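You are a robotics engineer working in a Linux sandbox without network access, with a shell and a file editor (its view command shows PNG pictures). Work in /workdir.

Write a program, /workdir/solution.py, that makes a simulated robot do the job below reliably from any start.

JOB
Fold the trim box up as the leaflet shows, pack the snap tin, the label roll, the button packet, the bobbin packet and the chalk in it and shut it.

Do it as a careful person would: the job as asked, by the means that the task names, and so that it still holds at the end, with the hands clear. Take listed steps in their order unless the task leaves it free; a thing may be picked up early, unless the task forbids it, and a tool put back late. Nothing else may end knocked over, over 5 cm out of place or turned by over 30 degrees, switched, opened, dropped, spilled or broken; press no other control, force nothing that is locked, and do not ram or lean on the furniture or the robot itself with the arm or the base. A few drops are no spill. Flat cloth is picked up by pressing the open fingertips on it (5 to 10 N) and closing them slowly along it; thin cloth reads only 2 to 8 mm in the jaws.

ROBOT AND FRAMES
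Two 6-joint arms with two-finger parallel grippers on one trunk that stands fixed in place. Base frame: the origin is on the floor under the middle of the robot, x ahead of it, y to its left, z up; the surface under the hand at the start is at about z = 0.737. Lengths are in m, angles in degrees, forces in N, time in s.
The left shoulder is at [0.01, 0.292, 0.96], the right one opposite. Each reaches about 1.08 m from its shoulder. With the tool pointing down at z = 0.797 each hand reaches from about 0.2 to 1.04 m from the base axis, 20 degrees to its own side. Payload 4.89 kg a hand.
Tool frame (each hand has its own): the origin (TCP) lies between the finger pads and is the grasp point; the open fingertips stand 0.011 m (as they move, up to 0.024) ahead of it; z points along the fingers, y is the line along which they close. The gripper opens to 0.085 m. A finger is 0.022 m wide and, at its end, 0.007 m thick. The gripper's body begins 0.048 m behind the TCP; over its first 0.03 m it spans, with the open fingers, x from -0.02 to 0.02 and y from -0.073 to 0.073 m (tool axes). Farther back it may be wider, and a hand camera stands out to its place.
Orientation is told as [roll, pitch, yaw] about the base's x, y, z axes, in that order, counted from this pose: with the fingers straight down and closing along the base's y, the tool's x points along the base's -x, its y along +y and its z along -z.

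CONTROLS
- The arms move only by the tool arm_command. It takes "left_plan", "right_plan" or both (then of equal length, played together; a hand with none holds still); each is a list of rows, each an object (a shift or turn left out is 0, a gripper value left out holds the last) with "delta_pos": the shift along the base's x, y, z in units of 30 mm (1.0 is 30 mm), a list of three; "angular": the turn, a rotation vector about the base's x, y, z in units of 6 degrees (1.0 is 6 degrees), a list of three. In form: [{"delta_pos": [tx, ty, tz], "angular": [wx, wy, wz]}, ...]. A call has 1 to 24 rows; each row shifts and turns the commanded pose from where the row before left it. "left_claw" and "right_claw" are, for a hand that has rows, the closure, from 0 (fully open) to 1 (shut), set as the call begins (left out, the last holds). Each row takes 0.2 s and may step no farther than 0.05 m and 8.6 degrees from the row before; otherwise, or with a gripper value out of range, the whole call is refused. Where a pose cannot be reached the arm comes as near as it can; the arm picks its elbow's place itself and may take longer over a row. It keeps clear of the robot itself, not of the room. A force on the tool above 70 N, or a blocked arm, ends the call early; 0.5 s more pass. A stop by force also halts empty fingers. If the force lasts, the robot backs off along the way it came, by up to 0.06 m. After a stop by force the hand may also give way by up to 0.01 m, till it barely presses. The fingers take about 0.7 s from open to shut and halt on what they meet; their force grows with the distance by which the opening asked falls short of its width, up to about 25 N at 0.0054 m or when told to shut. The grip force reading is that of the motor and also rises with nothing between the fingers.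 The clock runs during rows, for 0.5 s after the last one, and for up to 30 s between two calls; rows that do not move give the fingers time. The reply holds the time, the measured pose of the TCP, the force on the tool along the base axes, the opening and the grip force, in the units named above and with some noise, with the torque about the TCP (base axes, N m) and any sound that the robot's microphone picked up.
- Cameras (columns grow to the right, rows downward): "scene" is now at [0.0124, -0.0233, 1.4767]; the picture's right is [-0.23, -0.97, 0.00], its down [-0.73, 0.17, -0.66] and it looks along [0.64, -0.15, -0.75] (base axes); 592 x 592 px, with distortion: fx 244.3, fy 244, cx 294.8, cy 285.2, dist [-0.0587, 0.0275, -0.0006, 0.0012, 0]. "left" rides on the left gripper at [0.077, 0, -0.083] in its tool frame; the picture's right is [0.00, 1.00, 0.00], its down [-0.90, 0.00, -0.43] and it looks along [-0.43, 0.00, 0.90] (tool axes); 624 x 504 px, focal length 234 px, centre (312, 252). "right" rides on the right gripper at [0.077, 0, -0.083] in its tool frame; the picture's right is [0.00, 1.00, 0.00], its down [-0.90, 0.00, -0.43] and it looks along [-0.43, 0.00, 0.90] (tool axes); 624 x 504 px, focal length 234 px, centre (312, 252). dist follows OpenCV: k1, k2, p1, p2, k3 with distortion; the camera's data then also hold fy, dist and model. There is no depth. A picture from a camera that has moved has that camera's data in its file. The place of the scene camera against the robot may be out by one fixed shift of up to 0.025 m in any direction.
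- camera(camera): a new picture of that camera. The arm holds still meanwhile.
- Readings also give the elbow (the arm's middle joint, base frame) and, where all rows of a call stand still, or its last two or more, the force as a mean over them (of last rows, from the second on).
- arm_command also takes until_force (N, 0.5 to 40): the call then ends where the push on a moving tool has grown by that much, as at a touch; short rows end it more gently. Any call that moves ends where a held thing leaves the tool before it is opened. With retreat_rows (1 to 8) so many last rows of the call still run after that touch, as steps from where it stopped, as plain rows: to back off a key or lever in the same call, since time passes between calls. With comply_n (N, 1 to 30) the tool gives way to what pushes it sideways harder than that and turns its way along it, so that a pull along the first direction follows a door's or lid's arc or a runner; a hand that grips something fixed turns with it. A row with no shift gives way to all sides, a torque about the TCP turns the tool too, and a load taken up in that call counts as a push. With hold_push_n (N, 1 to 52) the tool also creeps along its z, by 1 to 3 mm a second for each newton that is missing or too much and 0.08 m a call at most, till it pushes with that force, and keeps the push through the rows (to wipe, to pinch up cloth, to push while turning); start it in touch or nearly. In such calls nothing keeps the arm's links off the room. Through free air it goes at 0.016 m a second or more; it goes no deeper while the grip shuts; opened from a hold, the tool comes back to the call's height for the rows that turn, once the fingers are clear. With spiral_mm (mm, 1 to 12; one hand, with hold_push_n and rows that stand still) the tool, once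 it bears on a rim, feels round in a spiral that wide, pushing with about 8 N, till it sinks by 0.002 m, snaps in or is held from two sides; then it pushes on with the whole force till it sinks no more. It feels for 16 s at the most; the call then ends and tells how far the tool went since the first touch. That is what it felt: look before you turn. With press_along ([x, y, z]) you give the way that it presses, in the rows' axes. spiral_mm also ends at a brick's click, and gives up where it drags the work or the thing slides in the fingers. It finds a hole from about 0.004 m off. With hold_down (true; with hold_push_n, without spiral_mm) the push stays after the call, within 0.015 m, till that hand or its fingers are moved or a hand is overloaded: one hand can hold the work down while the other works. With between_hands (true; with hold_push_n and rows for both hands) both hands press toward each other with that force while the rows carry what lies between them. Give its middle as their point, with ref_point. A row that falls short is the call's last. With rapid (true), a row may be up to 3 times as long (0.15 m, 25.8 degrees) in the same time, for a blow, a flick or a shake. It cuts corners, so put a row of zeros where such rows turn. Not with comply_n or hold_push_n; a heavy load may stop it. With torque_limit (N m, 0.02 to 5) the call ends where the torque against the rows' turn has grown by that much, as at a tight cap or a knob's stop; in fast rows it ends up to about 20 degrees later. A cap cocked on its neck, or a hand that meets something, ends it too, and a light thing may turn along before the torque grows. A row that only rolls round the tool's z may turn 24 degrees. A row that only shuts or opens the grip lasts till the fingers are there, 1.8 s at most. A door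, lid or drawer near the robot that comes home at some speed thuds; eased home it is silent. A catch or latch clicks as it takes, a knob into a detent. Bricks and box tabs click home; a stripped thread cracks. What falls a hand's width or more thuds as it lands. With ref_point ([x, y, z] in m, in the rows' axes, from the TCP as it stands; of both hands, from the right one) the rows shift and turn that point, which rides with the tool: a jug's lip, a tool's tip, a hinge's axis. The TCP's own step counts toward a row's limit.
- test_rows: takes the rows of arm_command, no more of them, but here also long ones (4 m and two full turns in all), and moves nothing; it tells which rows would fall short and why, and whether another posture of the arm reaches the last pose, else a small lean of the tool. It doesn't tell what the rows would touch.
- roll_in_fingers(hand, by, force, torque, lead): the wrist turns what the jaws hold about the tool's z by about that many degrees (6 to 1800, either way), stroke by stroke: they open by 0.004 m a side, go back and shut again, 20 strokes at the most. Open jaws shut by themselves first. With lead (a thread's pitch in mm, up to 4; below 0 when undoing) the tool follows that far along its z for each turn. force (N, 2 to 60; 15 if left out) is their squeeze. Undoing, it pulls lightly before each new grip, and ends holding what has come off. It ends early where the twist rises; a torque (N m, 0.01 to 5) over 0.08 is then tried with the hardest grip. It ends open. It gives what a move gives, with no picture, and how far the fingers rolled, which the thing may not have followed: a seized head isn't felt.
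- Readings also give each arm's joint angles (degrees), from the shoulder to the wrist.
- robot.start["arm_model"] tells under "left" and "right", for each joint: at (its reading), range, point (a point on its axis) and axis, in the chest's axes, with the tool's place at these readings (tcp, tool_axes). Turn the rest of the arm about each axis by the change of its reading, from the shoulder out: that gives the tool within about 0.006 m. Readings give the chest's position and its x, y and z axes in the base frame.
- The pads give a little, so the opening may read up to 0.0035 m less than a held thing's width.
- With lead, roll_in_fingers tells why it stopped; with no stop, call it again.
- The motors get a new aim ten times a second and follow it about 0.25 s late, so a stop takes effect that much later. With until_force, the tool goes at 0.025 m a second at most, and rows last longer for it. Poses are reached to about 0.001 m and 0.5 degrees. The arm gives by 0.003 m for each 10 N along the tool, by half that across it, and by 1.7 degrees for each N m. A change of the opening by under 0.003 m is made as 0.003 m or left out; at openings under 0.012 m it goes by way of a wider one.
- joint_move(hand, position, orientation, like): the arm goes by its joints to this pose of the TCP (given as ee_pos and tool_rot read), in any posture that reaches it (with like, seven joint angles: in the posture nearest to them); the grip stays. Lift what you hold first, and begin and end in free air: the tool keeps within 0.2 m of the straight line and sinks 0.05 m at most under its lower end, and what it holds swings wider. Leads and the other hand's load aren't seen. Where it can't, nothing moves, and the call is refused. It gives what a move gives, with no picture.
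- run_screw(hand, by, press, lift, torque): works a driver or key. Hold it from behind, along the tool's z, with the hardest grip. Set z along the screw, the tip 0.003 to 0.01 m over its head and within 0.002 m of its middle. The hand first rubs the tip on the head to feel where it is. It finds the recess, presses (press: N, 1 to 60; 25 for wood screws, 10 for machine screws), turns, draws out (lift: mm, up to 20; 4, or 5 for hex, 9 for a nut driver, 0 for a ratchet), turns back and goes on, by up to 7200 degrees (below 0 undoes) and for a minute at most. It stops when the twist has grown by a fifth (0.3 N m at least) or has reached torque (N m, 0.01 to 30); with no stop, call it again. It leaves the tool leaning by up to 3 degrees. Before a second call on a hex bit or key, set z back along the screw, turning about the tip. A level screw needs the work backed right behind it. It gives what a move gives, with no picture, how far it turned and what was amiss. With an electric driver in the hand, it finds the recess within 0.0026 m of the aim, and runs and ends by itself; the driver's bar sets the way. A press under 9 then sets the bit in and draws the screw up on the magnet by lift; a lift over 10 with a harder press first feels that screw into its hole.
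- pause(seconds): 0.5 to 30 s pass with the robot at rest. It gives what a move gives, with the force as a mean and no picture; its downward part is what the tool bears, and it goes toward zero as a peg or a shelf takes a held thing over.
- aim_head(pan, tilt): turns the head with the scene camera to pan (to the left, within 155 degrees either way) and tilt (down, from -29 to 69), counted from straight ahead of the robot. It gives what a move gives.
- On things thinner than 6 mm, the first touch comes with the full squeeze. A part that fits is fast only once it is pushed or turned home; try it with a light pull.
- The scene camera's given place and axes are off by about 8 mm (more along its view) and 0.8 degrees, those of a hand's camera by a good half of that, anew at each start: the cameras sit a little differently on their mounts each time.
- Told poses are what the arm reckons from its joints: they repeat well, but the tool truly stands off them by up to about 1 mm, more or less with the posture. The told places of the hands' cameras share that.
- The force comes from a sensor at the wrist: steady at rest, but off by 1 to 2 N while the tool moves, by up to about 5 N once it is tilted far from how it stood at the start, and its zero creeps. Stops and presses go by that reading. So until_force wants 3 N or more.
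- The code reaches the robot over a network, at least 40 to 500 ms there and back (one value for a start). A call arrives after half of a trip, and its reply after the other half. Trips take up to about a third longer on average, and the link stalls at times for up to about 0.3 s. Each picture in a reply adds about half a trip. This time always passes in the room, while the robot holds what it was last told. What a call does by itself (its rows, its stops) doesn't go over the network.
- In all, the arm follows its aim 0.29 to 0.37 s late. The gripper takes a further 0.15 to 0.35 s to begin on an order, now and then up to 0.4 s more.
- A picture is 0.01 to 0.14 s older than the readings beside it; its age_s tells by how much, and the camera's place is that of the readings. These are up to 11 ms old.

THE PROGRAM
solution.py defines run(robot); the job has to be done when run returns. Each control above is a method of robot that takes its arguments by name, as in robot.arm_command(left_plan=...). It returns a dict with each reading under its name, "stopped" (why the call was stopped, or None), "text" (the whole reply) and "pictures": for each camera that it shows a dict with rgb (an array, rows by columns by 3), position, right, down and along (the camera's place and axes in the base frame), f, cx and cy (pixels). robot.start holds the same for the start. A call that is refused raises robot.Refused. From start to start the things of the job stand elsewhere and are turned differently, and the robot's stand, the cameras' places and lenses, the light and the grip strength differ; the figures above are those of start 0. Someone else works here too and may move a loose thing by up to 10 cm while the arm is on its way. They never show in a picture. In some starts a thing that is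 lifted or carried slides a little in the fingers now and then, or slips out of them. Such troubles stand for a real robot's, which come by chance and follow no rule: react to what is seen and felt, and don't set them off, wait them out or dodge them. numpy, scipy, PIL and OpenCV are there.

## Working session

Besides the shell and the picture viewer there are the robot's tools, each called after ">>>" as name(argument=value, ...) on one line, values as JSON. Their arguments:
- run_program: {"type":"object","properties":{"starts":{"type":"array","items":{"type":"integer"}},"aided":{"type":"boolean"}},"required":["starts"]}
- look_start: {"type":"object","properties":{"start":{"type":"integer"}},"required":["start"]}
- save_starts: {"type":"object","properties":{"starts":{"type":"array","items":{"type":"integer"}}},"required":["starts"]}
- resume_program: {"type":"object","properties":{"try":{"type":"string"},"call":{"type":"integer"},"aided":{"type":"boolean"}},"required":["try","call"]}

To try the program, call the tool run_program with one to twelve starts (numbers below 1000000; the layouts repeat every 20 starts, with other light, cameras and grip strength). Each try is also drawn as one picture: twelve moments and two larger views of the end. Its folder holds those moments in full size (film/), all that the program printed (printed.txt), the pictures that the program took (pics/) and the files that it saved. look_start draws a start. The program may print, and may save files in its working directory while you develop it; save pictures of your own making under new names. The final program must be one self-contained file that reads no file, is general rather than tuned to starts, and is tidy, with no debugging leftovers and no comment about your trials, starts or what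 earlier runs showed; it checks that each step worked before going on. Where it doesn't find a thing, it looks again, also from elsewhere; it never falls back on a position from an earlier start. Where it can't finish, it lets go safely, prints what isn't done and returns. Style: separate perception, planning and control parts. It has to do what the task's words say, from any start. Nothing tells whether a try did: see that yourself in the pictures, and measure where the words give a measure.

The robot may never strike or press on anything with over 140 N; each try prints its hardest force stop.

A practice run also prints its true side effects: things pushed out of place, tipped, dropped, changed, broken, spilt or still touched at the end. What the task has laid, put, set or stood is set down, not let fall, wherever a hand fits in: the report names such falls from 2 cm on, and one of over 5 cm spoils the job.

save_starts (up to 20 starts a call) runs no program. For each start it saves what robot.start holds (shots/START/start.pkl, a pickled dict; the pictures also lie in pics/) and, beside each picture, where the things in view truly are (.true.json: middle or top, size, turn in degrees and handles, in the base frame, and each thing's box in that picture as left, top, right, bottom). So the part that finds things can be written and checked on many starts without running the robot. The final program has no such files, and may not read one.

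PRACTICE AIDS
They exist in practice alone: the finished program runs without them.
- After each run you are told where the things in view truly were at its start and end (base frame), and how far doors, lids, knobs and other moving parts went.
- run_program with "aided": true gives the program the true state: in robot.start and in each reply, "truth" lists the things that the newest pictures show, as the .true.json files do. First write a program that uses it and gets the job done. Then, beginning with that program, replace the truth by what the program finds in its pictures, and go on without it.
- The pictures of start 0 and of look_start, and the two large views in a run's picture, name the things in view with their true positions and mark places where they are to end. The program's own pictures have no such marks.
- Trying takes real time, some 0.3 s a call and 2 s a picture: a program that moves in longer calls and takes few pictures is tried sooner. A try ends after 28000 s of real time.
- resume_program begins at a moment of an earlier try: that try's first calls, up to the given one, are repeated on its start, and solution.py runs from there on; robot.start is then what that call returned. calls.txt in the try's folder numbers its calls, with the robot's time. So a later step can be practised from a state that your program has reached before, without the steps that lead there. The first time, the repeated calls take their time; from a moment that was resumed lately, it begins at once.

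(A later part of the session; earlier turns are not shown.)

```bash
cd /workdir && cat src/4_control.py src/dev.py; cat dev/off.py dev/resume.py dev/sum.py
```

```text
# ======================================================================================== control

class Interrupted(Exception):
    """Something did not go as expected; the step can be tried again after a new look."""


class Unfinished(Exception):
    """The job cannot be carried on."""


class Hand:
    """One arm, commanded by the pose of its fingertips in the rig's working frame."""

    def __init__(self, rig, name):
        self.rig, self.name = rig, name
        self.arm = Arm(rig.robot.start["arm_model"][name], rig.robot.start["chest position"])
        self.opening = self.width
        self.sent = self.measured()

    def reading(self, key):
        return np.array(self.rig.reply[f"{self.name}_{key}"], float)

    def measured(self):
        """The pose of the TCP in the base frame."""
        axes = Rotation.from_euler("xyz", self.reading("tool_rot"), degrees=True).as_matrix()
        return self.reading("ee_pos") * 1000, axes @ tool()

    def tip_pose(self, tcp, axes):
        return self.rig.frame.pose_from_base(tcp + axes[:, 2] * finger_reach(self.opening), axes)

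    def tcp_pose(self, tip, axes):
        tip, axes = self.rig.frame.pose_to_base(tip, axes)
        return tip - axes[:, 2] * finger_reach(self.opening), axes

    @property
    def width(self):
        return float(self.reading("gripper_width")) * 1000

    @property
    def holding(self):
        return self.width > self.opening + 2

    @property
    def tip(self):
        return self.tip_pose(*self.measured())[0]

    @property
    def aim(self):
        return self.tip_pose(*self.sent)[0]

    @property
    def axes(self):
        return self.tip_pose(*self.sent)[1]

    @property
    def push(self):
        """The force that the hand puts on what it touches."""
        return -self.reading("wrist_force") @ self.rig.frame.axes

    def give(self, push):
        """How far beyond a contact the hand has to aim to push with this force."""
        axes = self.rig.frame.axes
        return axes.T @ self.arm.compliance(self.reading("joint angles")) @ axes @ push

    def go(self, *way, opening=None, **options):
        openings = {} if opening is None else {self: opening}
        return self.rig.move({self: way}, openings, **options)

    def grip(self, opening):
        """Open or shut the fingers, keeping their tips level with where they are."""
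        self.go(*[self.aim] * 4, opening=opening)

    def let_go(self, floor):
        """Set down whatever the fingers still hold, right where they are, and open them."""
        if self.holding:
            if norm(self.push) < 5:
                self.go(vec(*self.tip[:2], floor), step=5, until_force=5)
            self.grip(self.width + 10)

    def rise(self, z):
        """Ease off whatever the hand presses on and go straight up to at least this height."""
        for _ in range(4):
            try:
                tip = self.tip
                if tip[2] < z - 10 or norm(self.push) > 6:
                    self.go(tip + 3 * Z, vec(*tip[:2], max(z, tip[2] + 20)), step=30)
                return
            except Interrupted:
                continue


class Rig:
    """Both arms. Turns fingertip waypoints into rows and keeps track of the commanded poses."""

    ROWS_PER_CALL = 24

    def __init__(self, robot):
        self.robot, self.reply = robot, robot.start
        self.frame = Frame((0, 0, 0))
        self.hands = self.left, self.right = Hand(self, "left"), Hand(self, "right")
        self.clicks = 0

    def take(self, reply):
        self.reply = reply
        self.clicks += str(reply.get("heard")).count("click")

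    def wait(self, seconds):
        self.take(self.robot.pause(seconds=seconds))

    def settle(self, *hands):
        """Let hands in free air come to rest, and reckon on from where they are."""
        self.wait(0.6)
        for hand in hands:
            log_sync(hand)  #DEV
            hand.sent = hand.measured()

    def move(self, ways, openings=None, step=40.0, **options):
        """Move hands together through waypoints: points or (point, axes). False at a touch."""
        openings = dict(openings or {})
        for hand, opening in openings.items():
            hand.opening = opening
        poses = self.interpolate(ways, step)
        check_rows(self, poses)  #DEV
        for first in range(0, max(map(len, poses.values())), self.ROWS_PER_CALL):
            call = dict(options)
            for hand in ways:
                call[f"{hand.name}_plan"] = rows = []
                for tcp, axes in poses[hand][first:first + self.ROWS_PER_CALL]:
                    rows.append({"delta_pos": ((tcp - hand.sent[0]) / 30).tolist(),
                                 "angular": (turn_between(hand.sent[1], axes) / 6).tolist()})
                    hand.sent = tcp, axes
                if hand in openings:
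                    call[f"{hand.name}_claw"] = float(np.clip(1 - openings.pop(hand) / OPEN, 0, 1))
            self.take(self.robot.arm_command(**call))
            check_reply(self, ways)  #DEV
            astray = any(norm(hand.tip - hand.aim) > 10 + 0.6 * norm(hand.push) for hand in ways)
            stopped = self.reply["stopped"] or astray and "an arm fell short of its aim"
            if stopped:
                for hand in self.hands:
                    if hand in ways or norm(hand.push) < 8:
                        hand.sent = hand.measured()
                if "as was asked" in stopped:
                    return False
                raise Interrupted(stopped)
        return True

    @staticmethod
    def interpolate(ways, step, step_angle=8.0):
        """The TCP poses, row by row, that take all hands through their waypoints in step."""
        poses = {hand: [] for hand in ways}
        now = {hand: (hand.aim, hand.axes) for hand in ways}
        for index in range(max(map(len, ways.values()))):
            legs, rows = {}, 1
            for hand, way in ways.items():
                goal = way[min(index, len(way) - 1)]
                tip, axes = now[hand]
                now[hand] = goal if isinstance(goal, tuple) else (goal, axes)
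                shift, rotvec = now[hand][0] - tip, turn_between(axes, now[hand][1])
                legs[hand] = tip, axes, shift, rotvec
                rows = max(rows, int(max(norm(shift) / step, norm(rotvec) / step_angle) + 0.999))
            for hand, (tip, axes, shift, rotvec) in legs.items():
                poses[hand] += [hand.tcp_pose(tip + part * shift, turn(part * rotvec) @ axes)
                                for part in np.arange(1, rows + 1) / rows]
        return poses



# ---------------------------------------------------------------- development aids
import time, pickle
np.set_printoptions(precision=1,suppress=True,linewidth=200)
LOG=open('log.txt','w')
DEV={'n':0,'truth':{},'t':0}
def log(*a): print(DEV['n'],*a,file=LOG,flush=True)
class Spy:
    def __init__(s,r):
        s.r=r; s.start=dict(r.start); s.Refused=r.Refused; s.note(r.start)
        s.start.setdefault('arm_model',MODEL)
    def note(s,o):
        if 'truth' in o: DEV['truth']={t['name']:t for t in o['truth']}
        DEV['t']=o.get('time_s',DEV['t'])
    def __getattr__(s,k):
        def f(**kw):
            DEV['n']+=1; o=getattr(s.r,k)(**kw); s.note(o)
            if k=='camera' and 'truth' in o: pickle.dump(DEV['truth'],open('truth_%03d.pkl'%DEV['n'],'wb'))
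            if o.get('heard'): log('   heard',o['heard'])
            return o
        return f
def _fk(a,q):
    R=np.eye(3); t=np.zeros(3); P=[];A=[]
    for an,p,ax in zip(q-a.angles,a.points,a.axes):
        P.append(R@p+t);A.append(R@ax); R=R@turn(an*ax); t=P[-1]-R@p
    return np.array(P)
def _links(a,tcp,R):
    z=R[:,2]; c=tcp-z*a.hand-a.points[0]
    pan=np.arctan2(c[1],c[0])-np.arcsin(a.offset/norm(c[:2])); u=vec(np.cos(pan),np.sin(pan),0); n=np.cross(Z,u)
    l=np.cross(z,n); l/=norm(l); P5=c+a.points[0]; P4=P5-a.wrist*l; P3=P4-n*np.sign(a.offset)*127
    d=P3-a.points[0]; d=d-n*(d@n); D=min(norm(d),816); e=d/norm(d); x=(D*D+425**2-392**2)/(2*D)
    return P5,P4,P3,a.points[0]+e*x+np.cross(e,n)*np.sqrt(425**2-x*x)
def dev_spheres(h,p,R):
    t=finger_reach(h.opening); y=h.opening/2
    L=[(x,sg*(y+4),t-d,6) for sg in(-1,1) for x in(-6,6) for d in (5,15)]+[(0,sg*a,d,r) for sg in(-1,1) for a,d,r in((y+10,t-30,13),(y+16,t-48,18),(y*.6+32,-45,19),(y*.3+46,-64,19))]
    L+=[(0,0,-d,39) for d in (80,100,120,140,170,200)]+[(0,0,-240,45),(0,0,-265,42),(78,0,-95,21),(55,0,-115,12),(-40,0,-100,21),(-40,0,-115,21)]
    L=np.array(L,float); C=np.c_[p+L[:,:3]@R.T,L[:,3]]; P5,P4,P3,P2=_links(h.arm,p,R)
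    for a,b,r,n in ((P3,P4,44,4),(P2,P3,45,8),(P4,P5,42,3)): C=np.r_[C,np.c_[np.linspace(a,b,n),np.full(n,r)]]
    return C
def check_rows(rig,poses):
    N=max(map(len,poses.values())); g=[]; sl=999
    for i in range(N):
        S=[dev_spheres(h,*(poses[h][i] if h in poses else h.measured())) for h in rig.hands]
        g.append((norm(S[0][:,None,:3]-S[1][None,:,:3])-S[0][:,3:]-S[1][:,3]).min())
        for h in poses: p,R=poses[h][i]; sl=min(sl,h.arm.slack(p+R[:,2]*finger_reach(OPEN/2),R))
    if min(g)<12: log('   NEAR row',np.argmin(g),'of',N,'%.0f'%min(g))
    if sl<8: log('   REACH %.0f'%sl)
def check_reply(rig,ways):
    for h in ways:
        if norm(h.push)<5 and norm(h.tip-h.aim)>7 and not rig.reply['stopped']: log('   DESYNC',h.name,h.tip-h.aim,rig.reply['text'][:200].split('time_s')[0])
    if rig.reply['stopped']: log('   STOP',rig.reply['stopped'][:110],*[h.push for h in ways])
def log_sync(h):
    if norm(h.tip-h.aim)>1.8: log('   sync',h.name,h.tip-h.aim,h.push)
def true_angles(only=None):
    o=''
    for n,t in DEV['truth'].items():
        k=''.join(w[0] for w in n.split()[2:])
        if 'moves' in t and abs(t['now'])>=0.5 and (only is None or k in only.split()): o+=' %s=%.0f'%(k,t['now'])
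    return o
def true_pose(T=None):
    T=DEV['truth'] if T is None else T
    if 'trim box' not in T: return None
    b=T['trim box']; c=np.array(b['centre']); yaw=b['yaw']
    piv={'left side':(-91.5,0),'right side':(91.5,0),'front wall':(0,-86.5),'back wall':(0,86.5)}
    flat=lambda n:abs(T.get('trim box '+n,{'now':9})['now'])<2
    if flat('front wall'): piv['wall top']=(0,-134.5)
    if flat('back wall'):
        piv['lid']=(0,134.5)
        if flat('lid'): piv.update({'lid flap':(0,297.6),'left lid wing':(-87,216.4),'right lid wing':(87,216.4)})
    A=[(0,0)];B=[c[:2]*1000]
    for n,p in piv.items():
        if 'trim box '+n in T: A.append(p);B.append(np.array(T['trim box '+n]['pivot'][:2])*1000)
    A=np.array(A,float);B=np.array(B)
    if len(A)>2:
        a=(A-A.mean(0))@[1,1j];q=(B-B.mean(0))@[1,1j]
        yaw=float(np.clip(yaw+np.degrees(np.angle((q*a.conj()).sum()*np.exp(-1j*np.radians(yaw)))),yaw-.5,yaw+.5))
    c2=(B-A@turn(yaw*Z)[:2,:2].T).mean(0)
    return vec(*c2,(b['foot_top_z'][0]+b['foot_top_z'][1]+c[2])*1000/3-1.5,yaw)
def say(tag,*hs,only=None):
    log(tag,*['%s p%s f%s'%(h.name[0],h.tip,h.push) for h in hs],true_angles(only))
MODEL={'left': {'at': [17.85, 11.66, 0.0, 98.06, 109.7, 90.01, 17.86], 'range': [[-170.0, 170.0], [-95.0, 112.0], [0.0, 0.0], [2.0, 164.0], [-66.0, 273.0], [-170.0, 170.0], [-175.0, 175.0]], 'point': [[0.06, 0.42, 0.0], [0.0177, 0.2886, 0.0], [0.0177, 0.2886, 0.0], [0.1396, 0.387, 0.4162], [0.4908, 0.2739, 0.284], [0.4519, 0.153, 0.284], [0.5471, 0.1224, 0.184]], 'axis': [[0.0, 0.0, -1.0], [0.3066, 0.9518, 0.0], [0.0, 0.0, 0.0], [0.3066, 0.9518, 0.0], [-0.3066, -0.9518, 0.0], [0.9518, -0.3066, -0.0003], [0.0003, -0.0002, 1.0]], 'slides': [False, False, False, False, False, False, False], 'tcp': [0.547, 0.1224, 0.0419], 'tool_axes':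 [[-1.0, 0.0, 0.0003], [0.0, 1.0, 0.0002], [-0.0003, 0.0002, -1.0]]}, 'right': {'at': [-4.79, -4.46, 0.0, 106.72, 102.26, 89.99, -4.79], 'range': [[-170.0, 170.0], [-95.0, 112.0], [0.0, 0.0], [2.0, 164.0], [-66.0, 273.0], [-170.0, 170.0], [-175.0, 175.0]], 'point': [[0.06, -0.42, 0.0], [0.0715, -0.2825, 0.0], [0.0715, -0.2825, 0.0], [0.0276, -0.4103, 0.4237], [0.4094, -0.4423, 0.3405], [0.42, -0.3157, 0.3405], [0.5196, -0.3241, 0.2405]], 'axis': [[0.0, 0.0, 1.0], [0.0836, 0.9965, 0.0], [0.0, 0.0, 0.0], [0.0836, 0.9965, 0.0], [-0.0836, -0.9965, 0.0], [-0.9965, 0.0836, -0.0001], [0.0001, 0.0001, -1.0]], 'slides': [False, False, False, False, False, False, False], 'tcp': [0.5196, -0.3241, 0.0984], 'tool_axes': [[-1.0, 0.0001, -0.0001], [0.0001, 1.0, 0.0001], [0.0001, 0.0001, -1.0]]}}
TN={'front':'front wall','top':'wall top','inner':'inner wall','back':'back wall','lid':'lid','flap':'lid flap'}
def true_angle(box,name,T=None):
    T=DEV['truth'] if T is None else T
    if name in TN: n=TN[name]
    else:
        a,b=name.split(' ',1); n=('left' if (a=='near')==(box.frame.side>0) else 'right')+' '+b.replace('wing','lid wing')
    return T.get('trim box '+n,{}).get('now')
def log_box(box):
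    p=true_pose(); o=''
    for n in CREASES:
        t=true_angle(box,n); last=DEV.setdefault('ang',{}).get(n,(0,0))
        if abs(box[n]-last[0])>2.5 or (t is not None and abs(t-last[1])>1.5):
            o+=' %s=%.0f/%s'%(''.join(w[0] for w in n.split()) if ' ' in n else n,box[n],'?' if t is None else '%.0f'%t); DEV['ang'][n]=(box[n],last[1] if t is None else t)
    log('  box %.0f %.0f %.1f'%(box['x'],box['y'],box['yaw']),'' if p is None else 'err%s'%wrap(vec(box['x'],box['y'],box['z'],box['yaw'])-p),o)
def log_things(found,tracking):
    o=[]
    for k,g in found.items():
        T=DEV['truth'].get(k.name)
        o.append('%s:%s'%(k.name[:6],'NONE' if g is None else g.place[:2].round() if T is None else '%.0f,%.0f,%.0f%s'%(*(g.place-1000*np.array(T['centre']))[:2],0 if k.round else wrap(g.yaw-T['yaw'],180),' TILT%d'%T['tilt'] if T['tilt']>2 else '')))
    log('  things',*o)
def dev_save(job,steps):
    p=job.place; job.rig.wait(.5)
    pickle.dump(dict(n=DEV['n'],left=len(steps),box=dict(p.box),mounts=p.mounts,things=[(k.name,t.place,t.yaw) for k,t in p.things.items()],table={k:v.astype('f2') if k!='clutter' else v.astype('f4') for k,v in p.table.__dict__.items()},clicks=job.rig.clicks),open('state_%d.pkl'%(10-len(steps)),'wb'))
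STATE=None; UPTO=99
def dev_steps(job,steps):
    steps=steps[:UPTO]
    if STATE is None: return steps
    import base64,zlib
    S=pickle.loads(zlib.decompress(base64.b64decode(STATE))); p=job.place; DEV['n']=S['n']
    p.mounts=S['mounts']; p.believe(Box(S['box'])); K={k.name:k for k in KINDS}; p.things={K[n]:Thing(K[n],a,b) for n,a,b in S['things']}
    p.table=Table.__new__(Table); p.table.__dict__.update({k:v.astype(float) for k,v in S['table'].items()}); job.rig.clicks=S['clicks']
    return steps[10-S['left']:]
def dev_end(job):
    if not DEV['truth']: return
    job.place.park(*job.rig.hands); job.rig.wait(10); job.place.view('scene'); p=true_pose(); f=Frame(p[:3],p[3]) if p is not None else job.place.box.frame
    log('END t=%.0f cpu=%.0f'%(DEV['t'],time.process_time()),true_angles())
import os,glob,json,pickle,sys
_c=os.getcwd(); os.chdir('/tmp')
for f in sorted(glob.glob('/workdir/src/[0-9]*.py'))+['/workdir/src/dev.py']: exec(compile(open(f).read(),f,'exec'))
os.chdir(_c)
def log(*a): print(*a)
def loadpic(path):
    p=json.load(open(path.replace('.png','.json'))); p['rgb']=cv2.imread(path)[:,:,::-1].copy(); p['cam']=path.split('_')[-1][:-4]; p['path']=path
    return p
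def rundata(d):
    fs=sorted(glob.glob(d+'/pics/*.png'),key=lambda f:int(os.path.basename(f).split('_')[0])); fs=[f for f in fs if not os.path.basename(f).startswith('000')]
    ts=sorted(glob.glob(d+'/truth_*.pkl'),key=lambda f:int(f.split('_')[-1][:-4])); out=[]
    for i,f in enumerate(fs):
        p=loadpic(f)
        if len(ts)==len(fs): p['truth']=pickle.load(open(ts[i],'rb')); p['call']=int(ts[i].split('_')[-1][:-4])
        out.append(p)
    return out
def sheet(ims,c,name='m'):
    h=max(i.shape[0] for i in ims); w=max(i.shape[1] for i in ims); W=np.zeros((h*((len(ims)+c-1)//c),w*c,3),'u1')
    for k,i in enumerate(ims): W[k//c*h:k//c*h+i.shape[0],k%c*w:k%c*w+i.shape[1]]=i if i.ndim==3 else i[...,None]
    cv2.imwrite('/workdir/pics/%s.png'%name,W[:,:,::-1])
def state(d,n): return pickle.load(open(d+'/state_%d.pkl'%n,'rb'))
import sys,glob,pickle,zlib,base64
d=glob.glob('/workdir/runs/%03d_start%s'%(int(sys.argv[1]),sys.argv[2]))[0]; b=open(d+'/state_%s.pkl'%sys.argv[3],'rb').read()
open('/tmp/resume.py','w').write('STATE=%r\nUPTO=%s\n'%(base64.b64encode(zlib.compress(b)),sys.argv[4] if len(sys.argv)>4 else 99)+(open(sys.argv[5]).read() if len(sys.argv)>5 else ''))
print(d,'call',pickle.loads(b)['n'])
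import os; os.system('/workdir/dev/build.sh /tmp/resume.py')
import sys,glob,re,os
n=sys.argv[1] if len(sys.argv)>1 else sorted(glob.glob('/workdir/runs/*'))[-1].split('/')[-1][:3]
for d in sorted(glob.glob('/workdir/runs/%03d_*'%int(n)),key=lambda d:int(d.split('start')[-1])):
    print('##',os.path.basename(d)); step=''; shown=''; last=''; cnt=0
    if not os.path.exists(d+'/log.txt'): print(open(d+'/printed.txt').read()); continue
    for l in open(d+'/log.txt'):
        l=l.rstrip()
        if '=====' in l:
            s=l.split('===== ')[1].split(' t=')[0]
            if s==step: print('  AGAIN',l)
            step=s; continue
        if re.search('MISHAP|NEAR|REACH|DESYNC|POPPED|GAVE|END|NONE|TILT|!!',l) or ('STOP' in l and 'as was asked' not in l):
            key=l.split()[1]
            if key==last and key in('DESYNC','NEAR','REACH'): continue
            last=key; cnt+=1
            if cnt>8 and key not in('GAVE','END'): continue
            print('  ',('[%s] '%step[-12:] if step!=shown else '')+l[:170]); shown=step
```

```bash
cd /workdir && awk '/===== shut/{f=1} f' runs/047_start101/log.txt | head -60 | cut -c1-200; ls runs/047_start101/pics | tail -30 | grep png
```

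```text
427 ===== shut the lid t=840
429 hold r p[  0.4 -75.4  57.5] f[ -0.5  -0.  -18.2] 
434 push r p[  0.4 -75.5  57.5] f[ -0.4   0.1 -18.3] l p[-0.2 89.4 74. ] f[-0.2 -2.7 -0.5] 
435 push r p[  0.4 -75.5  57.5] f[ -0.4   0.1 -18. ] l p[-0.2 79.3 71.3] f[-0.3 -5.  -1.2] 
436 push r p[  0.4 -75.6  57.5] f[ -0.6  -0.2 -18.4] l p[-0.2 71.1 65. ] f[ 0.4 -3.2 -3.8] 
438 push l p[ 0.  67.4 60.8] f[ 0.9 -1.1 -4.5] 
440 tuck r p[  0.2 -77.4  93.1] f[ 0.4  4.2 -0.5] l p[ 0.2 68.7 61. ] f[ 1.3 -4.1 -5.4] 
441 down r p[  0.2 -81.1  79.4] f[-0.9  3.2 -1.2] l p[ 0.1 67.1 58.4] f[  0.7  -3.4 -10.5] 
442 down r p[  0.  -83.2  66.2] f[-0.5  3.8 -1. ] l p[ 0.2 66.4 55.8] f[  1.4  -3.4 -11.4] 
443 down r p[  0.  -84.2  54.7] f[-0.7  3.5 -1.2] l p[ 0.2 66.1 53.8] f[  1.2  -2.9 -12.2] 
445 shut l p[ 0.3 65.8 53.3] f[  2.5  -1.2 -17.8]  lf=95 bw=90 l=81
447 shut r p[  0.  -59.9  50.2] f[ 0.5  0.1 -1.3] l p[ 0.5 65.1 51.6] f[  1.1  -0.5 -15. ]  bw=90 lf=88 l=93
454   fit 252 0.03
454   box 747 -1 -0.3 err[-0.6  0.8 -0.4  0.7]  back=96/? lid=92/93 flap=87/87 nbe=90/? fbe=90/?
457   fit 9 0.00
457 MISHAP the box is not where it was
462   fit 262 0.05
462   box 747 -1 -0.3 err[-0.7  0.7 -0.4  0.7] 
465   things
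469   fit 271 0.00
469   box 747 -2 -0.5   back=93/89
469 ===== shut the lid t=922
472 press r p[ -1.  -60.1  46.2] f[ 0.2 -0.1 -1. ]  wt=90 iw=89 fw=89
473 press r p[ -1.  -60.3  44.9] f[-1.3 -0.3 -4.9]  wt=90 iw=89 fw=89
478   fit 255 0.00
478   box 747 -1 -0.4  
481   fit 7 0.00
481 MISHAP the box is not where it was
486   fit 262 0.00
486   box 746 -2 -0.5  
489   things
493   fit 271 0.00
493   box 746 -2 -0.4  
493 ===== shut the lid t=957
496 press r p[ -0.9 -60.2  46.4] f[-0.2 -0.6 -1.3]  wt=90 iw=89 fw=89
497 press r p[ -0.9 -60.1  44.9] f[ 1.   0.3 -4.8]  wt=90 iw=89 fw=89
502   fit 258 0.00
502   box 747 -1 -0.4  
505   fit 7 0.00
505 MISHAP the box is not where it was
510   fit 255 0.00
510   box 747 -1 -0.4  
513   things
517   fit 266 0.07
517   box 747 -1 -0.4  
517 ===== shut the lid t=991
520 press r p[ -1.3 -60.   47.1] f[ 0.4 -0.3 -0.9]  wt=90 iw=89 fw=89
521 press r p[ -1.4 -60.1  44.8] f[ 0.6  0.1 -5. ]  wt=90 iw=89 fw=89
526   fit 242 0.02
526   box 747 -1 -0.5  
529   fit 8 0.00
529 MISHAP the box is not where it was
534   fit 254 0.00
534   box 747 -1 -0.3  
537   things
541   fit 271 0.00
541   box 746 -1 -0.5  
541 ===== shut the lid t=1025
544 press r p[ -0.9 -60.7  47.3] f[ 0.8 -0.3 -0.8]  wt=90 iw=89 fw=89
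545 press r p[ -1.2 -61.   44.8] f[-1.7 -0.3 -3.4]  wt=90 iw=89 fw=89
584_left.png
588_right.png
589_left.png
592_scene.png
595_right.png
596_left.png
604_right.png
605_left.png
608_left.png
612_right.png
613_left.png
616_scene.png
619_right.png
620_left.png
624_scene.png
```

```bash
cd /workdir && awk '/===== fold up the sides/{f=1} f' runs/047_start102/log.txt | head -110 | cut -c1-200
```

```text
44 ===== fold up the sides t=79
46 hold l p[-0.1 44.8  8.1] f[ -1.1   1.2 -42.9] 
48   fit 168 0.00
48   box 604 -99 -1.3 err[-0.9 -1.1 -0.1 -0.2] 
51   edge -1.1 floor -0.5 [11.2 -0.1 -2.2]
61 retouch [-87.2 -30.    0. ] r p[-92.1 -29.6   4.2] f[ 4.8 -0.2 -0.8] 
62 stage2 r p[-74.8 -29.5  33.5] f[ 4.2 -1.8  1.8] 
63 over r p[-12.2 -29.   26.1] f[  9.1  -3.5 -15.3] 
70   fit 343 0.00
70   box 606 -99 -0.5 err[-0.8 -1.2 -0.4 -0.3]  ns=90/90 nfe=-24/-23 nbe=-21/?
72 hold l p[ 0.6 45.3  8.1] f[ -1.2   1.8 -42.7] 
74   fit 171 0.00
74   box 606 -99 -0.4 err[-0.9 -1.2 -0.4 -0.1]  nbe=-21/-23
77   edge -0.6 floor -1.3 [-8.4 -0.1 -4.6]
87 retouch [ 87.6 -30.    0. ] r p[ 92.5 -29.4   2.6] f[-4.2  0.1  0. ] 
88 stage2 r p[ 76.9 -29.6  32.6] f[-3.2 -0.9  2.6] 
89 over r p[ 14.1 -29.6  25.2] f[ -8.8  -1.7 -13.9] 
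96   fit 343 0.00
96   box 603 -99 -1.5 err[-0.7 -1.1 -0.4 -0.3]  fs=89/89 ffe=-21/-19 fbe=-18/?
97 ===== fold in the front ears t=189
99 hold l p[ 0.4 45.   8.2] f[ -1.7   1.9 -40.6] 
101   fit 167 0.00
101   box 603 -98 -1.4 err[-0.9 -0.8 -0.1 -0.3]  fbe=-18/-19
104   fit 151 0.03
104   box 603 -99 -1.4 err[-0.9 -0.9 -0.1 -0.2] 
104   ears {'near front ear': -22.0, 'far front ear': -18.0} [-22.5, -19.2]
107 ear r p[-61.3 -57.1  13.3] f[ 0.5  0.8 -0.6] 
110 ear r p[ 62.  -56.8  13. ] f[ 1.2  0.3 -1.3] 
116   fit 321 0.00
116   box 602 -98 -1.4 err[-0.7 -1.  -0.4 -0.1]  ns=86/86 nfe=80/79 fs=86/85 ffe=80/79
119   fit 144 0.00
119   box 603 -98 -1.4 err[-0.5 -0.9 -0.4 -0.1] 
119   ears {'near front ear': 81.0, 'far front ear': 81.0} [78.6, 78.6]
121 ===== roll the front wall over and lock it t=233
123 hold l p[-0.2 45.7  8.3] f[ -0.1   1.4 -41.8] 
125   fit 148 0.00
125   box 602 -98 -1.4 err[-1.  -0.9 -0.4 -0.1] 
128   edge -0.3 floor -0.5 [-0.5 14.4 -1.1]
129   lift 0 rad 14 on -1 
130   lift 1 rad 12 on 0  wt=1 iw=0
131   lift 3 rad 15 on 1  wt=2 iw=2
132   lift 7 rad 12 on 0  wt=3 iw=3 fw=1
133   lift 12 rad 12 on 1  wt=7 iw=7 fw=2
134   lift 18 rad 11 on 2  iw=9 wt=10 fw=4
135   lift 25 rad 11 on 2  iw=12 wt=13 fw=5
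136   lift 31 rad 10 on 3  iw=14 wt=15 fw=7
137   lift 38 rad 9 on 3  iw=15 wt=22 fw=8
138   lift 46 rad 6 on 3  iw=15 wt=34 fw=7
141 A0 r p[  -0.3 -204.8    1.9] f[ 0.5  0.3 -0.1]  iw=-1 wt=11
142 A1 r p[  -0.3 -178.    39.4] f[-0.8  5.7 -2. ]  iw=12 wt=33 fw=6
144 B r p[ -0.2 -62.1  51.2] f[-0.4  0.7 -3.9]  iw=12 wt=93 fw=72
145 down r p[ -0.3 -61.3  49.3] f[ 3.   4.1 -8.7]  iw=12 wt=94 fw=73
146 down r p[ -0.  -60.8  49.1] f[  5.1   7.7 -17.5]  iw=14 wt=93 fw=73
147 down r p[  0.1 -60.4  48.4] f[  6.2   9.7 -29.6]  iw=16 wt=92 fw=74
148 down r p[  0.2 -59.1  47.1] f[  9.9   5.6 -44.4]  iw=31 wt=82 fw=76
148 MISHAP the inner wall does not bend down
154   fit 331 0.33
157   box 597 -96 -2.5 err[-5.7 -0.6 -0.4 -1.5]  top=0/52 inner=0/24 nfe=81/86
161   fit 295 0.21
161   box 602 -96 -1.6 err[-0.8 -1.3 -0.4 -0.3]  front=43/44 top=22/52 inner=63/24 ns=90/89 fs=89/89 ffe=81/85
164   things snap t:0,1,0 label :4,-2,0 button:0,1,0 bobbin:-0,1,1 chalk:-1,-4,-10
168   fit 292 0.20
168   box 602 -96 -1.6 err[-1.  -1.3 -0.4 -0.3] 
168 ===== roll the front wall over and lock it t=319
170 hold l p[ 0.5 45.1  8.1] f[ -1.9   1.7 -43.3] 
172   fit 127 0.21
172   box 603 -95 -1.5 err[-0.7  0.1 -0.1 -0.2] 
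174 B r p[  0.3 -61.2  51.5] f[ 0.5 -1.4 -4.7]  iw=37 wt=78 fw=62
175 down r p[  0.2 -60.5  49.6] f[ 2.7  3.2 -8.8]  iw=41 wt=76 fw=63
176 down r p[  0.4 -60.3  49. ] f[  6.2   7.  -18.7]  iw=45 wt=73 fw=64
177 down r p[  0.5 -59.5  48.3] f[  9.1   7.6 -30.5]  iw=48 wt=70 fw=65
178 down r p[  0.5 -58.8  47.4] f[ 13.2   3.4 -47.2]  iw=54 wt=65 fw=66
178 MISHAP the inner wall does not bend down
184   fit 299 0.22
184   box 603 -97 -1.4 err[-0.9 -1.5 -0.4 -0.1]  inner=69/32
187   things snap t:0,1,0 label :4,-2,0 button:0,1,0 bobbin:-0,0,1 chalk:-2,-4,-6
191   fit 298 0.21
191   box 603 -97 -1.5 err[-1.  -1.4 -0.4 -0.1] 
191 ===== roll the front wall over and lock it t=361
193 hold l p[-0.1 45.6  8. ] f[ -1.5  -1.1 -44.1] 
195   fit 128 0.20
195   box 604 -95 -1.5 err[-0.5 -0.  -0.4 -0.2] 
197 B r p[  0.6 -61.6  52.2] f[ 1.9 -1.7 -7. ]  iw=46 wt=73 fw=52
198 down r p[  0.4 -61.3  51.5] f[  4.2   3.5 -12.6]  iw=49 wt=71 fw=53
199 down r p[  0.8 -60.5  50.5] f[  6.7   5.7 -21.8]  iw=56 wt=64 fw=54
200 down r p[  0.5 -58.7  49.6] f[  9.5   4.6 -32.4]  iw=63 wt=58 fw=57
201 down r p[  0.6 -57.8  48.8] f[ 13.5   0.4 -48.6]  iw=70 wt=51 fw=59
201 MISHAP the inner wall does not bend down
207   fit 338 0.33
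210   box 602 -94 -1.6 err[-3.7  0.7 -0.4 -0.6]  inner=70/39
214   fit 299 0.19
214   box 605 -96 -1.2 err[-0.6 -0.9 -0.4 -0.2]  inner=76/39
217   things snap t:1,1,0 label :4,-3,0 button:0,2,0 bobbin:-0,1,1 chalk:-0,-4,-8
221   fit 303 0.22
221   box 605 -96 -1.2 err[-0.5 -1.1 -0.4 -0.2] 
221 ===== roll the front wall over and lock it t=418
223 hold l p[-0.4 45.3  8. ] f[ -1.7   1.5 -43.3] 
225   fit 130 0.18
225   box 605 -95 -1.1 err[-0.5  0.1 -0.4 -0.3] 
227 B r p[  1.  -62.   48.5] f[ 0.  -0.1  0. ]  iw=39 wt=52 fw=44
228 down r p[  1.8 -60.3  45.8] f[ 0.1  0.  -0.4]  iw=39 fw=44 wt=52
229 down r p[  1.4 -59.   42.2] f[-0.   0.1 -0.3]  iw=39 fw=44 wt=52
230 down r p[  1.5 -57.9  36.5] f[ 0.   0.  -0.1]  iw=39 fw=44 wt=52
231 down r p[  1.3 -58.9  28.1] f[ 0.1 -0.3 -0.1]  iw=39 fw=44 wt=52
233 in r p[  1.8 -57.9  12.8] f[-0.1 -0.3 -0.2] l p[-0.5 44.3  8.2] f[ -0.6   9.5 -43.8]  fw=44 iw=39 wt=52
234 in r p[  1.8 -61.5  13.8] f[ 0.  -0.4  0.5] l p[-0.4 44.5  8.4] f[ -1.2  12.5 -43.6]  iw=39 fw=44 wt=52
235 in r p[  1.7 -65.   14.5] f[-0.2 -0.5  0.3] l p[-0.4 44.7  8.4] f[  0.6  14.9 -43.3]  iw=39 fw=44 wt=52
236 in r p[  1.8 -68.3  15.8] f[-0.5  0.1  0. ] l p[-0.4 45.3  8.3] f[  1.   13.8 -43.8]  iw=39 fw=44 wt=52
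237 in r p[  1.6 -71.8  16.9] f[-0.5 -0.4 -0.2] l p[-0.4 45.7  8.3] f[ -1.5  12.1 -43.3]  iw=39 fw=44 wt=52
238 in r p[  1.9 -72.8  16.5] f[-0.5 -0.4  0. ] l p[-0.4 45.8  8.3] f[  1.7   9.3 -44. ]  iw=39 fw=44 wt=52
```

```bash
cd /workdir && for s in 101 102 103 105 107 110 113 115; do echo "## $s"; grep -E " (over|A1|B|down|ear) " runs/047_start$s/log.txt | head -10 | cut -c1-110; grep -E "nfe=[78]" runs/047_start$s/log.txt | head -1 | cut -c1-140; done
```

```text
## 101
38   set down [ 0.4 -0.4 -2.1] [ 0.1 -0.3 -0.3] 47.9
75 over r p[-13.  -29.8  25.1] f[ 10.   -0.6 -15.9] 
101 over r p[ 13.8 -28.7  25.5] f[-10.1  -2.3 -15.3] 
119 ear r p[-62.  -58.   12.6] f[-0.7  1.2 -0.7] 
122 ear r p[ 61.7 -57.5  12.7] f[0.4 0.9 0. ] 
133 ===== roll the front wall over and lock it t=253
154 A1 r p[  -0.2 -177.8   37.2] f[-2.2  5.2 -2.3]  iw=12 wt=33 fw=7
156 B r p[  0.4 -61.8  50.2] f[ 1.7  0.8 -7.1]  iw=11 wt=94 fw=75
157 down r p[  0.5 -61.5  49.8] f[  3.2   5.3 -11.6]  iw=10 wt=95 fw=75
158 down r p[  0.8 -60.8  49.2] f[  6.5   8.7 -19.1]  iw=12 wt=94 fw=76
137   box 749 1 0.1 err[ 0.1 -0.6 -0.4  0.1]  nfe=81/78
## 102
63 over r p[-12.2 -29.   26.1] f[  9.1  -3.5 -15.3] 
89 over r p[ 14.1 -29.6  25.2] f[ -8.8  -1.7 -13.9] 
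107 ear r p[-61.3 -57.1  13.3] f[ 0.5  0.8 -0.6] 
110 ear r p[ 62.  -56.8  13. ] f[ 1.2  0.3 -1.3] 
121 ===== roll the front wall over and lock it t=233
142 A1 r p[  -0.3 -178.    39.4] f[-0.8  5.7 -2. ]  iw=12 wt=33 fw=6
144 B r p[ -0.2 -62.1  51.2] f[-0.4  0.7 -3.9]  iw=12 wt=93 fw=72
145 down r p[ -0.3 -61.3  49.3] f[ 3.   4.1 -8.7]  iw=12 wt=94 fw=73
146 down r p[ -0.  -60.8  49.1] f[  5.1   7.7 -17.5]  iw=14 wt=93 fw=73
147 down r p[  0.1 -60.4  48.4] f[  6.2   9.7 -29.6]  iw=16 wt=92 fw=74
116   box 602 -98 -1.4 err[-0.7 -1.  -0.4 -0.1]  ns=86/86 nfe=80/79 fs=86/85 ffe=80/79
## 103
63 over r p[-12.6 -28.5  25.5] f[ 10.5  -0.5 -16.5] 
89 over r p[ 15.1 -30.   25.5] f[ -9.6  -1.5 -13.9] 
107 ear r p[-62.5 -57.5  13.1] f[-1.1 -1.1  0.3] 
110 ear r p[ 60.6 -57.6  13.1] f[-0.2 -1.3  0.8] 
121 ===== roll the front wall over and lock it t=219
154 A1 r p[   0.  -176.9   39.1] f[-0.6  2.8  0.5]  iw=8 wt=35 fw=10
156 B r p[  0.4 -61.3  51.8] f[ 0.8 -0.3 -3.8]  iw=12 wt=88 fw=80
157 down r p[  0.5 -59.8  49.6] f[ 1.4  0.6 -6.7]  iw=10 wt=93 fw=81
158 down r p[  0.7 -59.1  48.7] f[  3.5   4.  -13.6]  iw=10 wt=94 fw=82
159 down r p[  1.4 -57.3  46.1] f[  2.    2.3 -19.6]  iw=28 wt=87 fw=83
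116   box 707 52 1.2 err[-0.7  0.1 -0.5  0.3]  ns=88/87 nfe=80/79 fs=88/87 ffe=80/78
## 105
38   set down [-0.1  0.6 -0.3] [-0.2  0.  -1. ] 49.099999999999994
52   set down [ 0.1 -0.2 -2.5] [-0.2  0.1 -1.4] 41.099999999999994
89 over r p[-12.4 -29.1  25.1] f[ 12.5   0.1 -16.9] 
115 over r p[ 14.  -29.8  26.3] f[ -8.6  -1.2 -15. ] 
133 ear r p[-61.2 -57.2  12.4] f[-0.2  0.4 -1.1] 
136 ear r p[ 62.3 -57.3  13.1] f[ 0.9 -0.4 -0.6] 
147 ===== roll the front wall over and lock it t=241
168 A1 r p[   0.9 -177.8   39.2] f[-0.8  6.7 -1.9]  iw=12 wt=33 fw=8
170 B r p[  0.8 -61.4  50.8] f[ 1.1  0.6 -4. ]  iw=12 wt=91 fw=77
171 down r p[  0.5 -60.   49.2] f[ 2.8  1.4 -6.8]  iw=10 wt=94 fw=78
142   box 656 51 0.2 err[ 0.  -0.3 -0.4 -0.1]  ns=88/87 nfe=81/78 fs=86/86 ffe=70/78
## 107
38   set down [ 0.2 -0.6 -0.2] [ 0.1 -0.8 -1. ] 41.300000000000004
75 over l p[-12.4 -30.   25.1] f[ 11.9   1.7 -15.7] 
101 over l p[ 15.6 -29.9  24.9] f[-11.4  -0.8 -14.1] 
119 ear l p[-62.  -57.3  13.2] f[-0.7  0.8  1.1] 
122 ear l p[ 62.4 -57.8  13.5] f[0.2 1.2 1. ] 
133 ===== roll the front wall over and lock it t=218
154 A1 l p[   1.3 -179.2   38.4] f[-1.6  6.8 -1.5]  iw=13 wt=34 fw=5
156 B l p[  1.2 -62.2  51.3] f[-0.5 -0.1 -6.8]  iw=11 wt=90 fw=79
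157 down l p[  1.  -61.3  49.6] f[  2.6   2.6 -11.9]  iw=10 wt=94 fw=80
158 down l p[  1.2 -60.8  49.1] f[  4.6   6.5 -19.1]  iw=11 wt=94 fw=80
128   box 658 100 -175.4 err[ 0.9  0.2 -0.4 -0.3]  ns=88/87 nfe=80/77 fs=87/87 ffe=81/78
## 110
38   set down [-0.3 -0.1 -0.8] [-0.1 -0.1 -0.6] 29.6
52   set down [ 0.8  0.2 -1.7] [-0.6 -0.2  0.2] 48.099999999999994
66   set down [ 0.3 -0.5 -1.1] [-0.1  0.2 -1.1] 59.2
78   set down [-0.2  0.9 -0.4] [-0.1 -0.1 -0.7] 52.2
116 over l p[-12.7 -29.6  25.5] f[  9.2  -0.2 -17.5] 
142 over l p[ 13.3 -29.2  26.7] f[ -8.3   0.2 -14.8] 
160 ear l p[-61.  -57.6  12.4] f[-2.4 -0.2 -0.4] 
163 ear l p[ 62.  -57.7  12.4] f[-1.2  0.1  0.1] 
174 ===== roll the front wall over and lock it t=284
195 A1 l p[  -0.1 -178.1   39.3] f[-0.7  6.8 -2.3]  iw=12 wt=35 fw=5
169   box 631 77 184.6 err[ 0.4  0.8 -0.1 -0.2]  ns=88/87 nfe=81/77 fs=87/86 ffe=80/78
## 113
38   set down [ 0.7  0.1 -0.3] [-0.9  0.4 -0.5] 48.0
76 over l p[-12.2 -29.   25.3] f[ 11.5  -1.8 -16.1] 
102 over l p[ 14.9 -29.3  25.8] f[ -8.2   0.6 -13.8] 
120 ear l p[-62.1 -57.6  13.6] f[-1.3  1.  -2.4] 
123 ear l p[ 61.4 -57.8  13.5] f[-0.1  1.5 -2.5] 
134 ===== roll the front wall over and lock it t=226
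155 A1 l p[   0.7 -177.4   38.8] f[-0.2  6.2 -2.1]  iw=13 wt=35 fw=6
157 B l p[  1.4 -60.9  50.6] f[-0.1 -0.8 -3.7]  iw=12 wt=93 fw=74
158 down l p[  1.2 -60.6  49.5] f[  3.    5.  -10.6]  iw=12 wt=95 fw=74
159 down l p[  1.3 -60.3  49.1] f[  4.8   7.1 -16.9]  iw=13 wt=94 fw=75
129   box 717 23 -175.1 err[-0.4 -0.   0.1  0.2]  ns=87/87 nfe=80/81 fs=86/85 ffe=81/76
## 115
38   set down [ 0.4 -0.1 -0.3] [ 0.  -0.3 -0.6] 40.800000000000004
75 over l p[-12.5 -29.4  24.9] f[ 11.9  -2.1 -16.5] 
101 over l p[ 14.8 -29.   24.8] f[ -8.5  -0.3 -15.2] 
119 ear l p[-61.9 -56.9  12.4] f[ 1.3  0.8 -0.2] 
122 ear l p[ 61.1 -57.3  12.7] f[ 2.4  0.3 -0.2] 
133 ===== roll the front wall over and lock it t=235
154 A1 l p[   0.8 -178.    40.2] f[-0.4  5.7 -2.4]  iw=12 wt=34 fw=6
156 B l p[  1.6 -61.6  51.3] f[ 1.9 -0.5 -5. ]  iw=12 wt=94 fw=72
157 down l p[  1.4 -61.1  49.9] f[ 3.4  2.5 -8.9]  iw=13 wt=94 fw=72
158 down l p[  2.  -60.4  49.5] f[  4.7   6.4 -15.4]  iw=15 wt=93 fw=72
128   box 751 -1 176.0 err[-0.9  0.5 -0.4  0.1]  ns=88/87 nfe=80/79 fs=87/86 ffe=80/77
```

```bash
cd /workdir && ls runs/047_start102/ runs/047_start102/film; ls runs/047_start102/pics | grep png | tr '\n' ' '; cat dev/mont.py
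```

```text
runs/047_start102/:
calls.txt
film
film.png
log.txt
pics
printed.txt
solution.py
state_1.pkl
state_2.pkl
state_3.pkl
truth_004.pkl
truth_007.pkl
truth_008.pkl
truth_011.pkl
truth_012.pkl
truth_015.pkl
truth_016.pkl
truth_020.pkl
truth_021.pkl
truth_030.pkl
truth_033.pkl
truth_034.pkl
truth_042.pkl
truth_043.pkl
truth_048.pkl
truth_069.pkl
truth_070.pkl
truth_074.pkl
truth_095.pkl
truth_096.pkl
truth_101.pkl
truth_104.pkl
truth_115.pkl
truth_116.pkl
truth_119.pkl
truth_125.pkl
truth_153.pkl
truth_154.pkl
truth_157.pkl
truth_160.pkl
truth_161.pkl
truth_164.pkl
truth_167.pkl
truth_168.pkl
truth_172.pkl
truth_183.pkl
truth_184.pkl
truth_187.pkl
truth_190.pkl
truth_191.pkl
truth_195.pkl
truth_206.pkl
truth_207.pkl
truth_210.pkl
truth_213.pkl
truth_214.pkl
truth_217.pkl
truth_220.pkl
truth_221.pkl
truth_225.pkl
truth_245.pkl
truth_250.pkl
truth_251.pkl
truth_254.pkl
truth_257.pkl
truth_258.pkl
truth_261.pkl
truth_264.pkl
truth_265.pkl
truth_268.pkl
truth_270.pkl

runs/047_start102/film:
00_0s.png
01_18s.png
02_54s.png
03_76s.png
04_122s.png
05_156s.png
06_224s.png
07_282s.png
08_356s.png
09_412s.png
10_500s.png
11_512s.png
000_left.png 000_right.png 000_scene.png 005_scene.png 009_right.png 010_left.png 014_right.png 015_left.png 019_right.png 020_left.png 025_right.png 026_left.png 038_scene.png 042_right.png 043_left.png 054_right.png 055_left.png 061_right.png 088_right.png 089_left.png 094_right.png 119_right.png 120_left.png 126_right.png 129_right.png 143_right.png 144_left.png 147_right.png 154_right.png 185_right.png 186_left.png 190_scene.png 193_right.png 194_left.png 197_scene.png 200_right.png 201_left.png 205_right.png 218_right.png 219_left.png 222_scene.png 225_right.png 226_left.png 230_right.png 242_right.png 243_left.png 247_scene.png 250_right.png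 251_left.png 254_scene.png 257_right.png 258_left.png 262_right.png 284_right.png 289_right.png 290_left.png 293_scene.png 296_right.png 297_left.png 300_scene.png 303_right.png 304_left.png 307_scene.png 309_scene.png import sys,glob,os
from PIL import Image,ImageDraw
d=sorted(glob.glob('/workdir/runs/*'))[-1]
a=sys.argv[1:]
if a and a[0].startswith('r'): d=glob.glob('/workdir/runs/%03d*'%int(a[0][1:]))[0]; a=a[1:]
fs=sorted(glob.glob(d+'/pics/*.png'),key=lambda f:int(os.path.basename(f).split('_')[0]))
fs=[f for f in fs if not os.path.basename(f).startswith('000')]
if len(a)==1 and a[0].startswith('-'): fs=fs[int(a[0]):]
elif a: fs=[f for f in fs if str(int(os.path.basename(f).split('_')[0])) in a]
c=min(3,len(fs)) if len(fs)!=4 else 2; w,h=520,420
W=Image.new('RGB',(w*c,h*((len(fs)+c-1)//c)))
for i,f in enumerate(fs):
    im=Image.open(f)
    if 'scene' in f: im=im.crop((190,215,420,400))
    im=im.resize((w,h),Image.LANCZOS); ImageDraw.Draw(im).text((3,3),os.path.basename(f),fill=(255,255,0)); W.paste(im,(i%c*w,i//c*h))
W.save('/workdir/pics/m.png')
```

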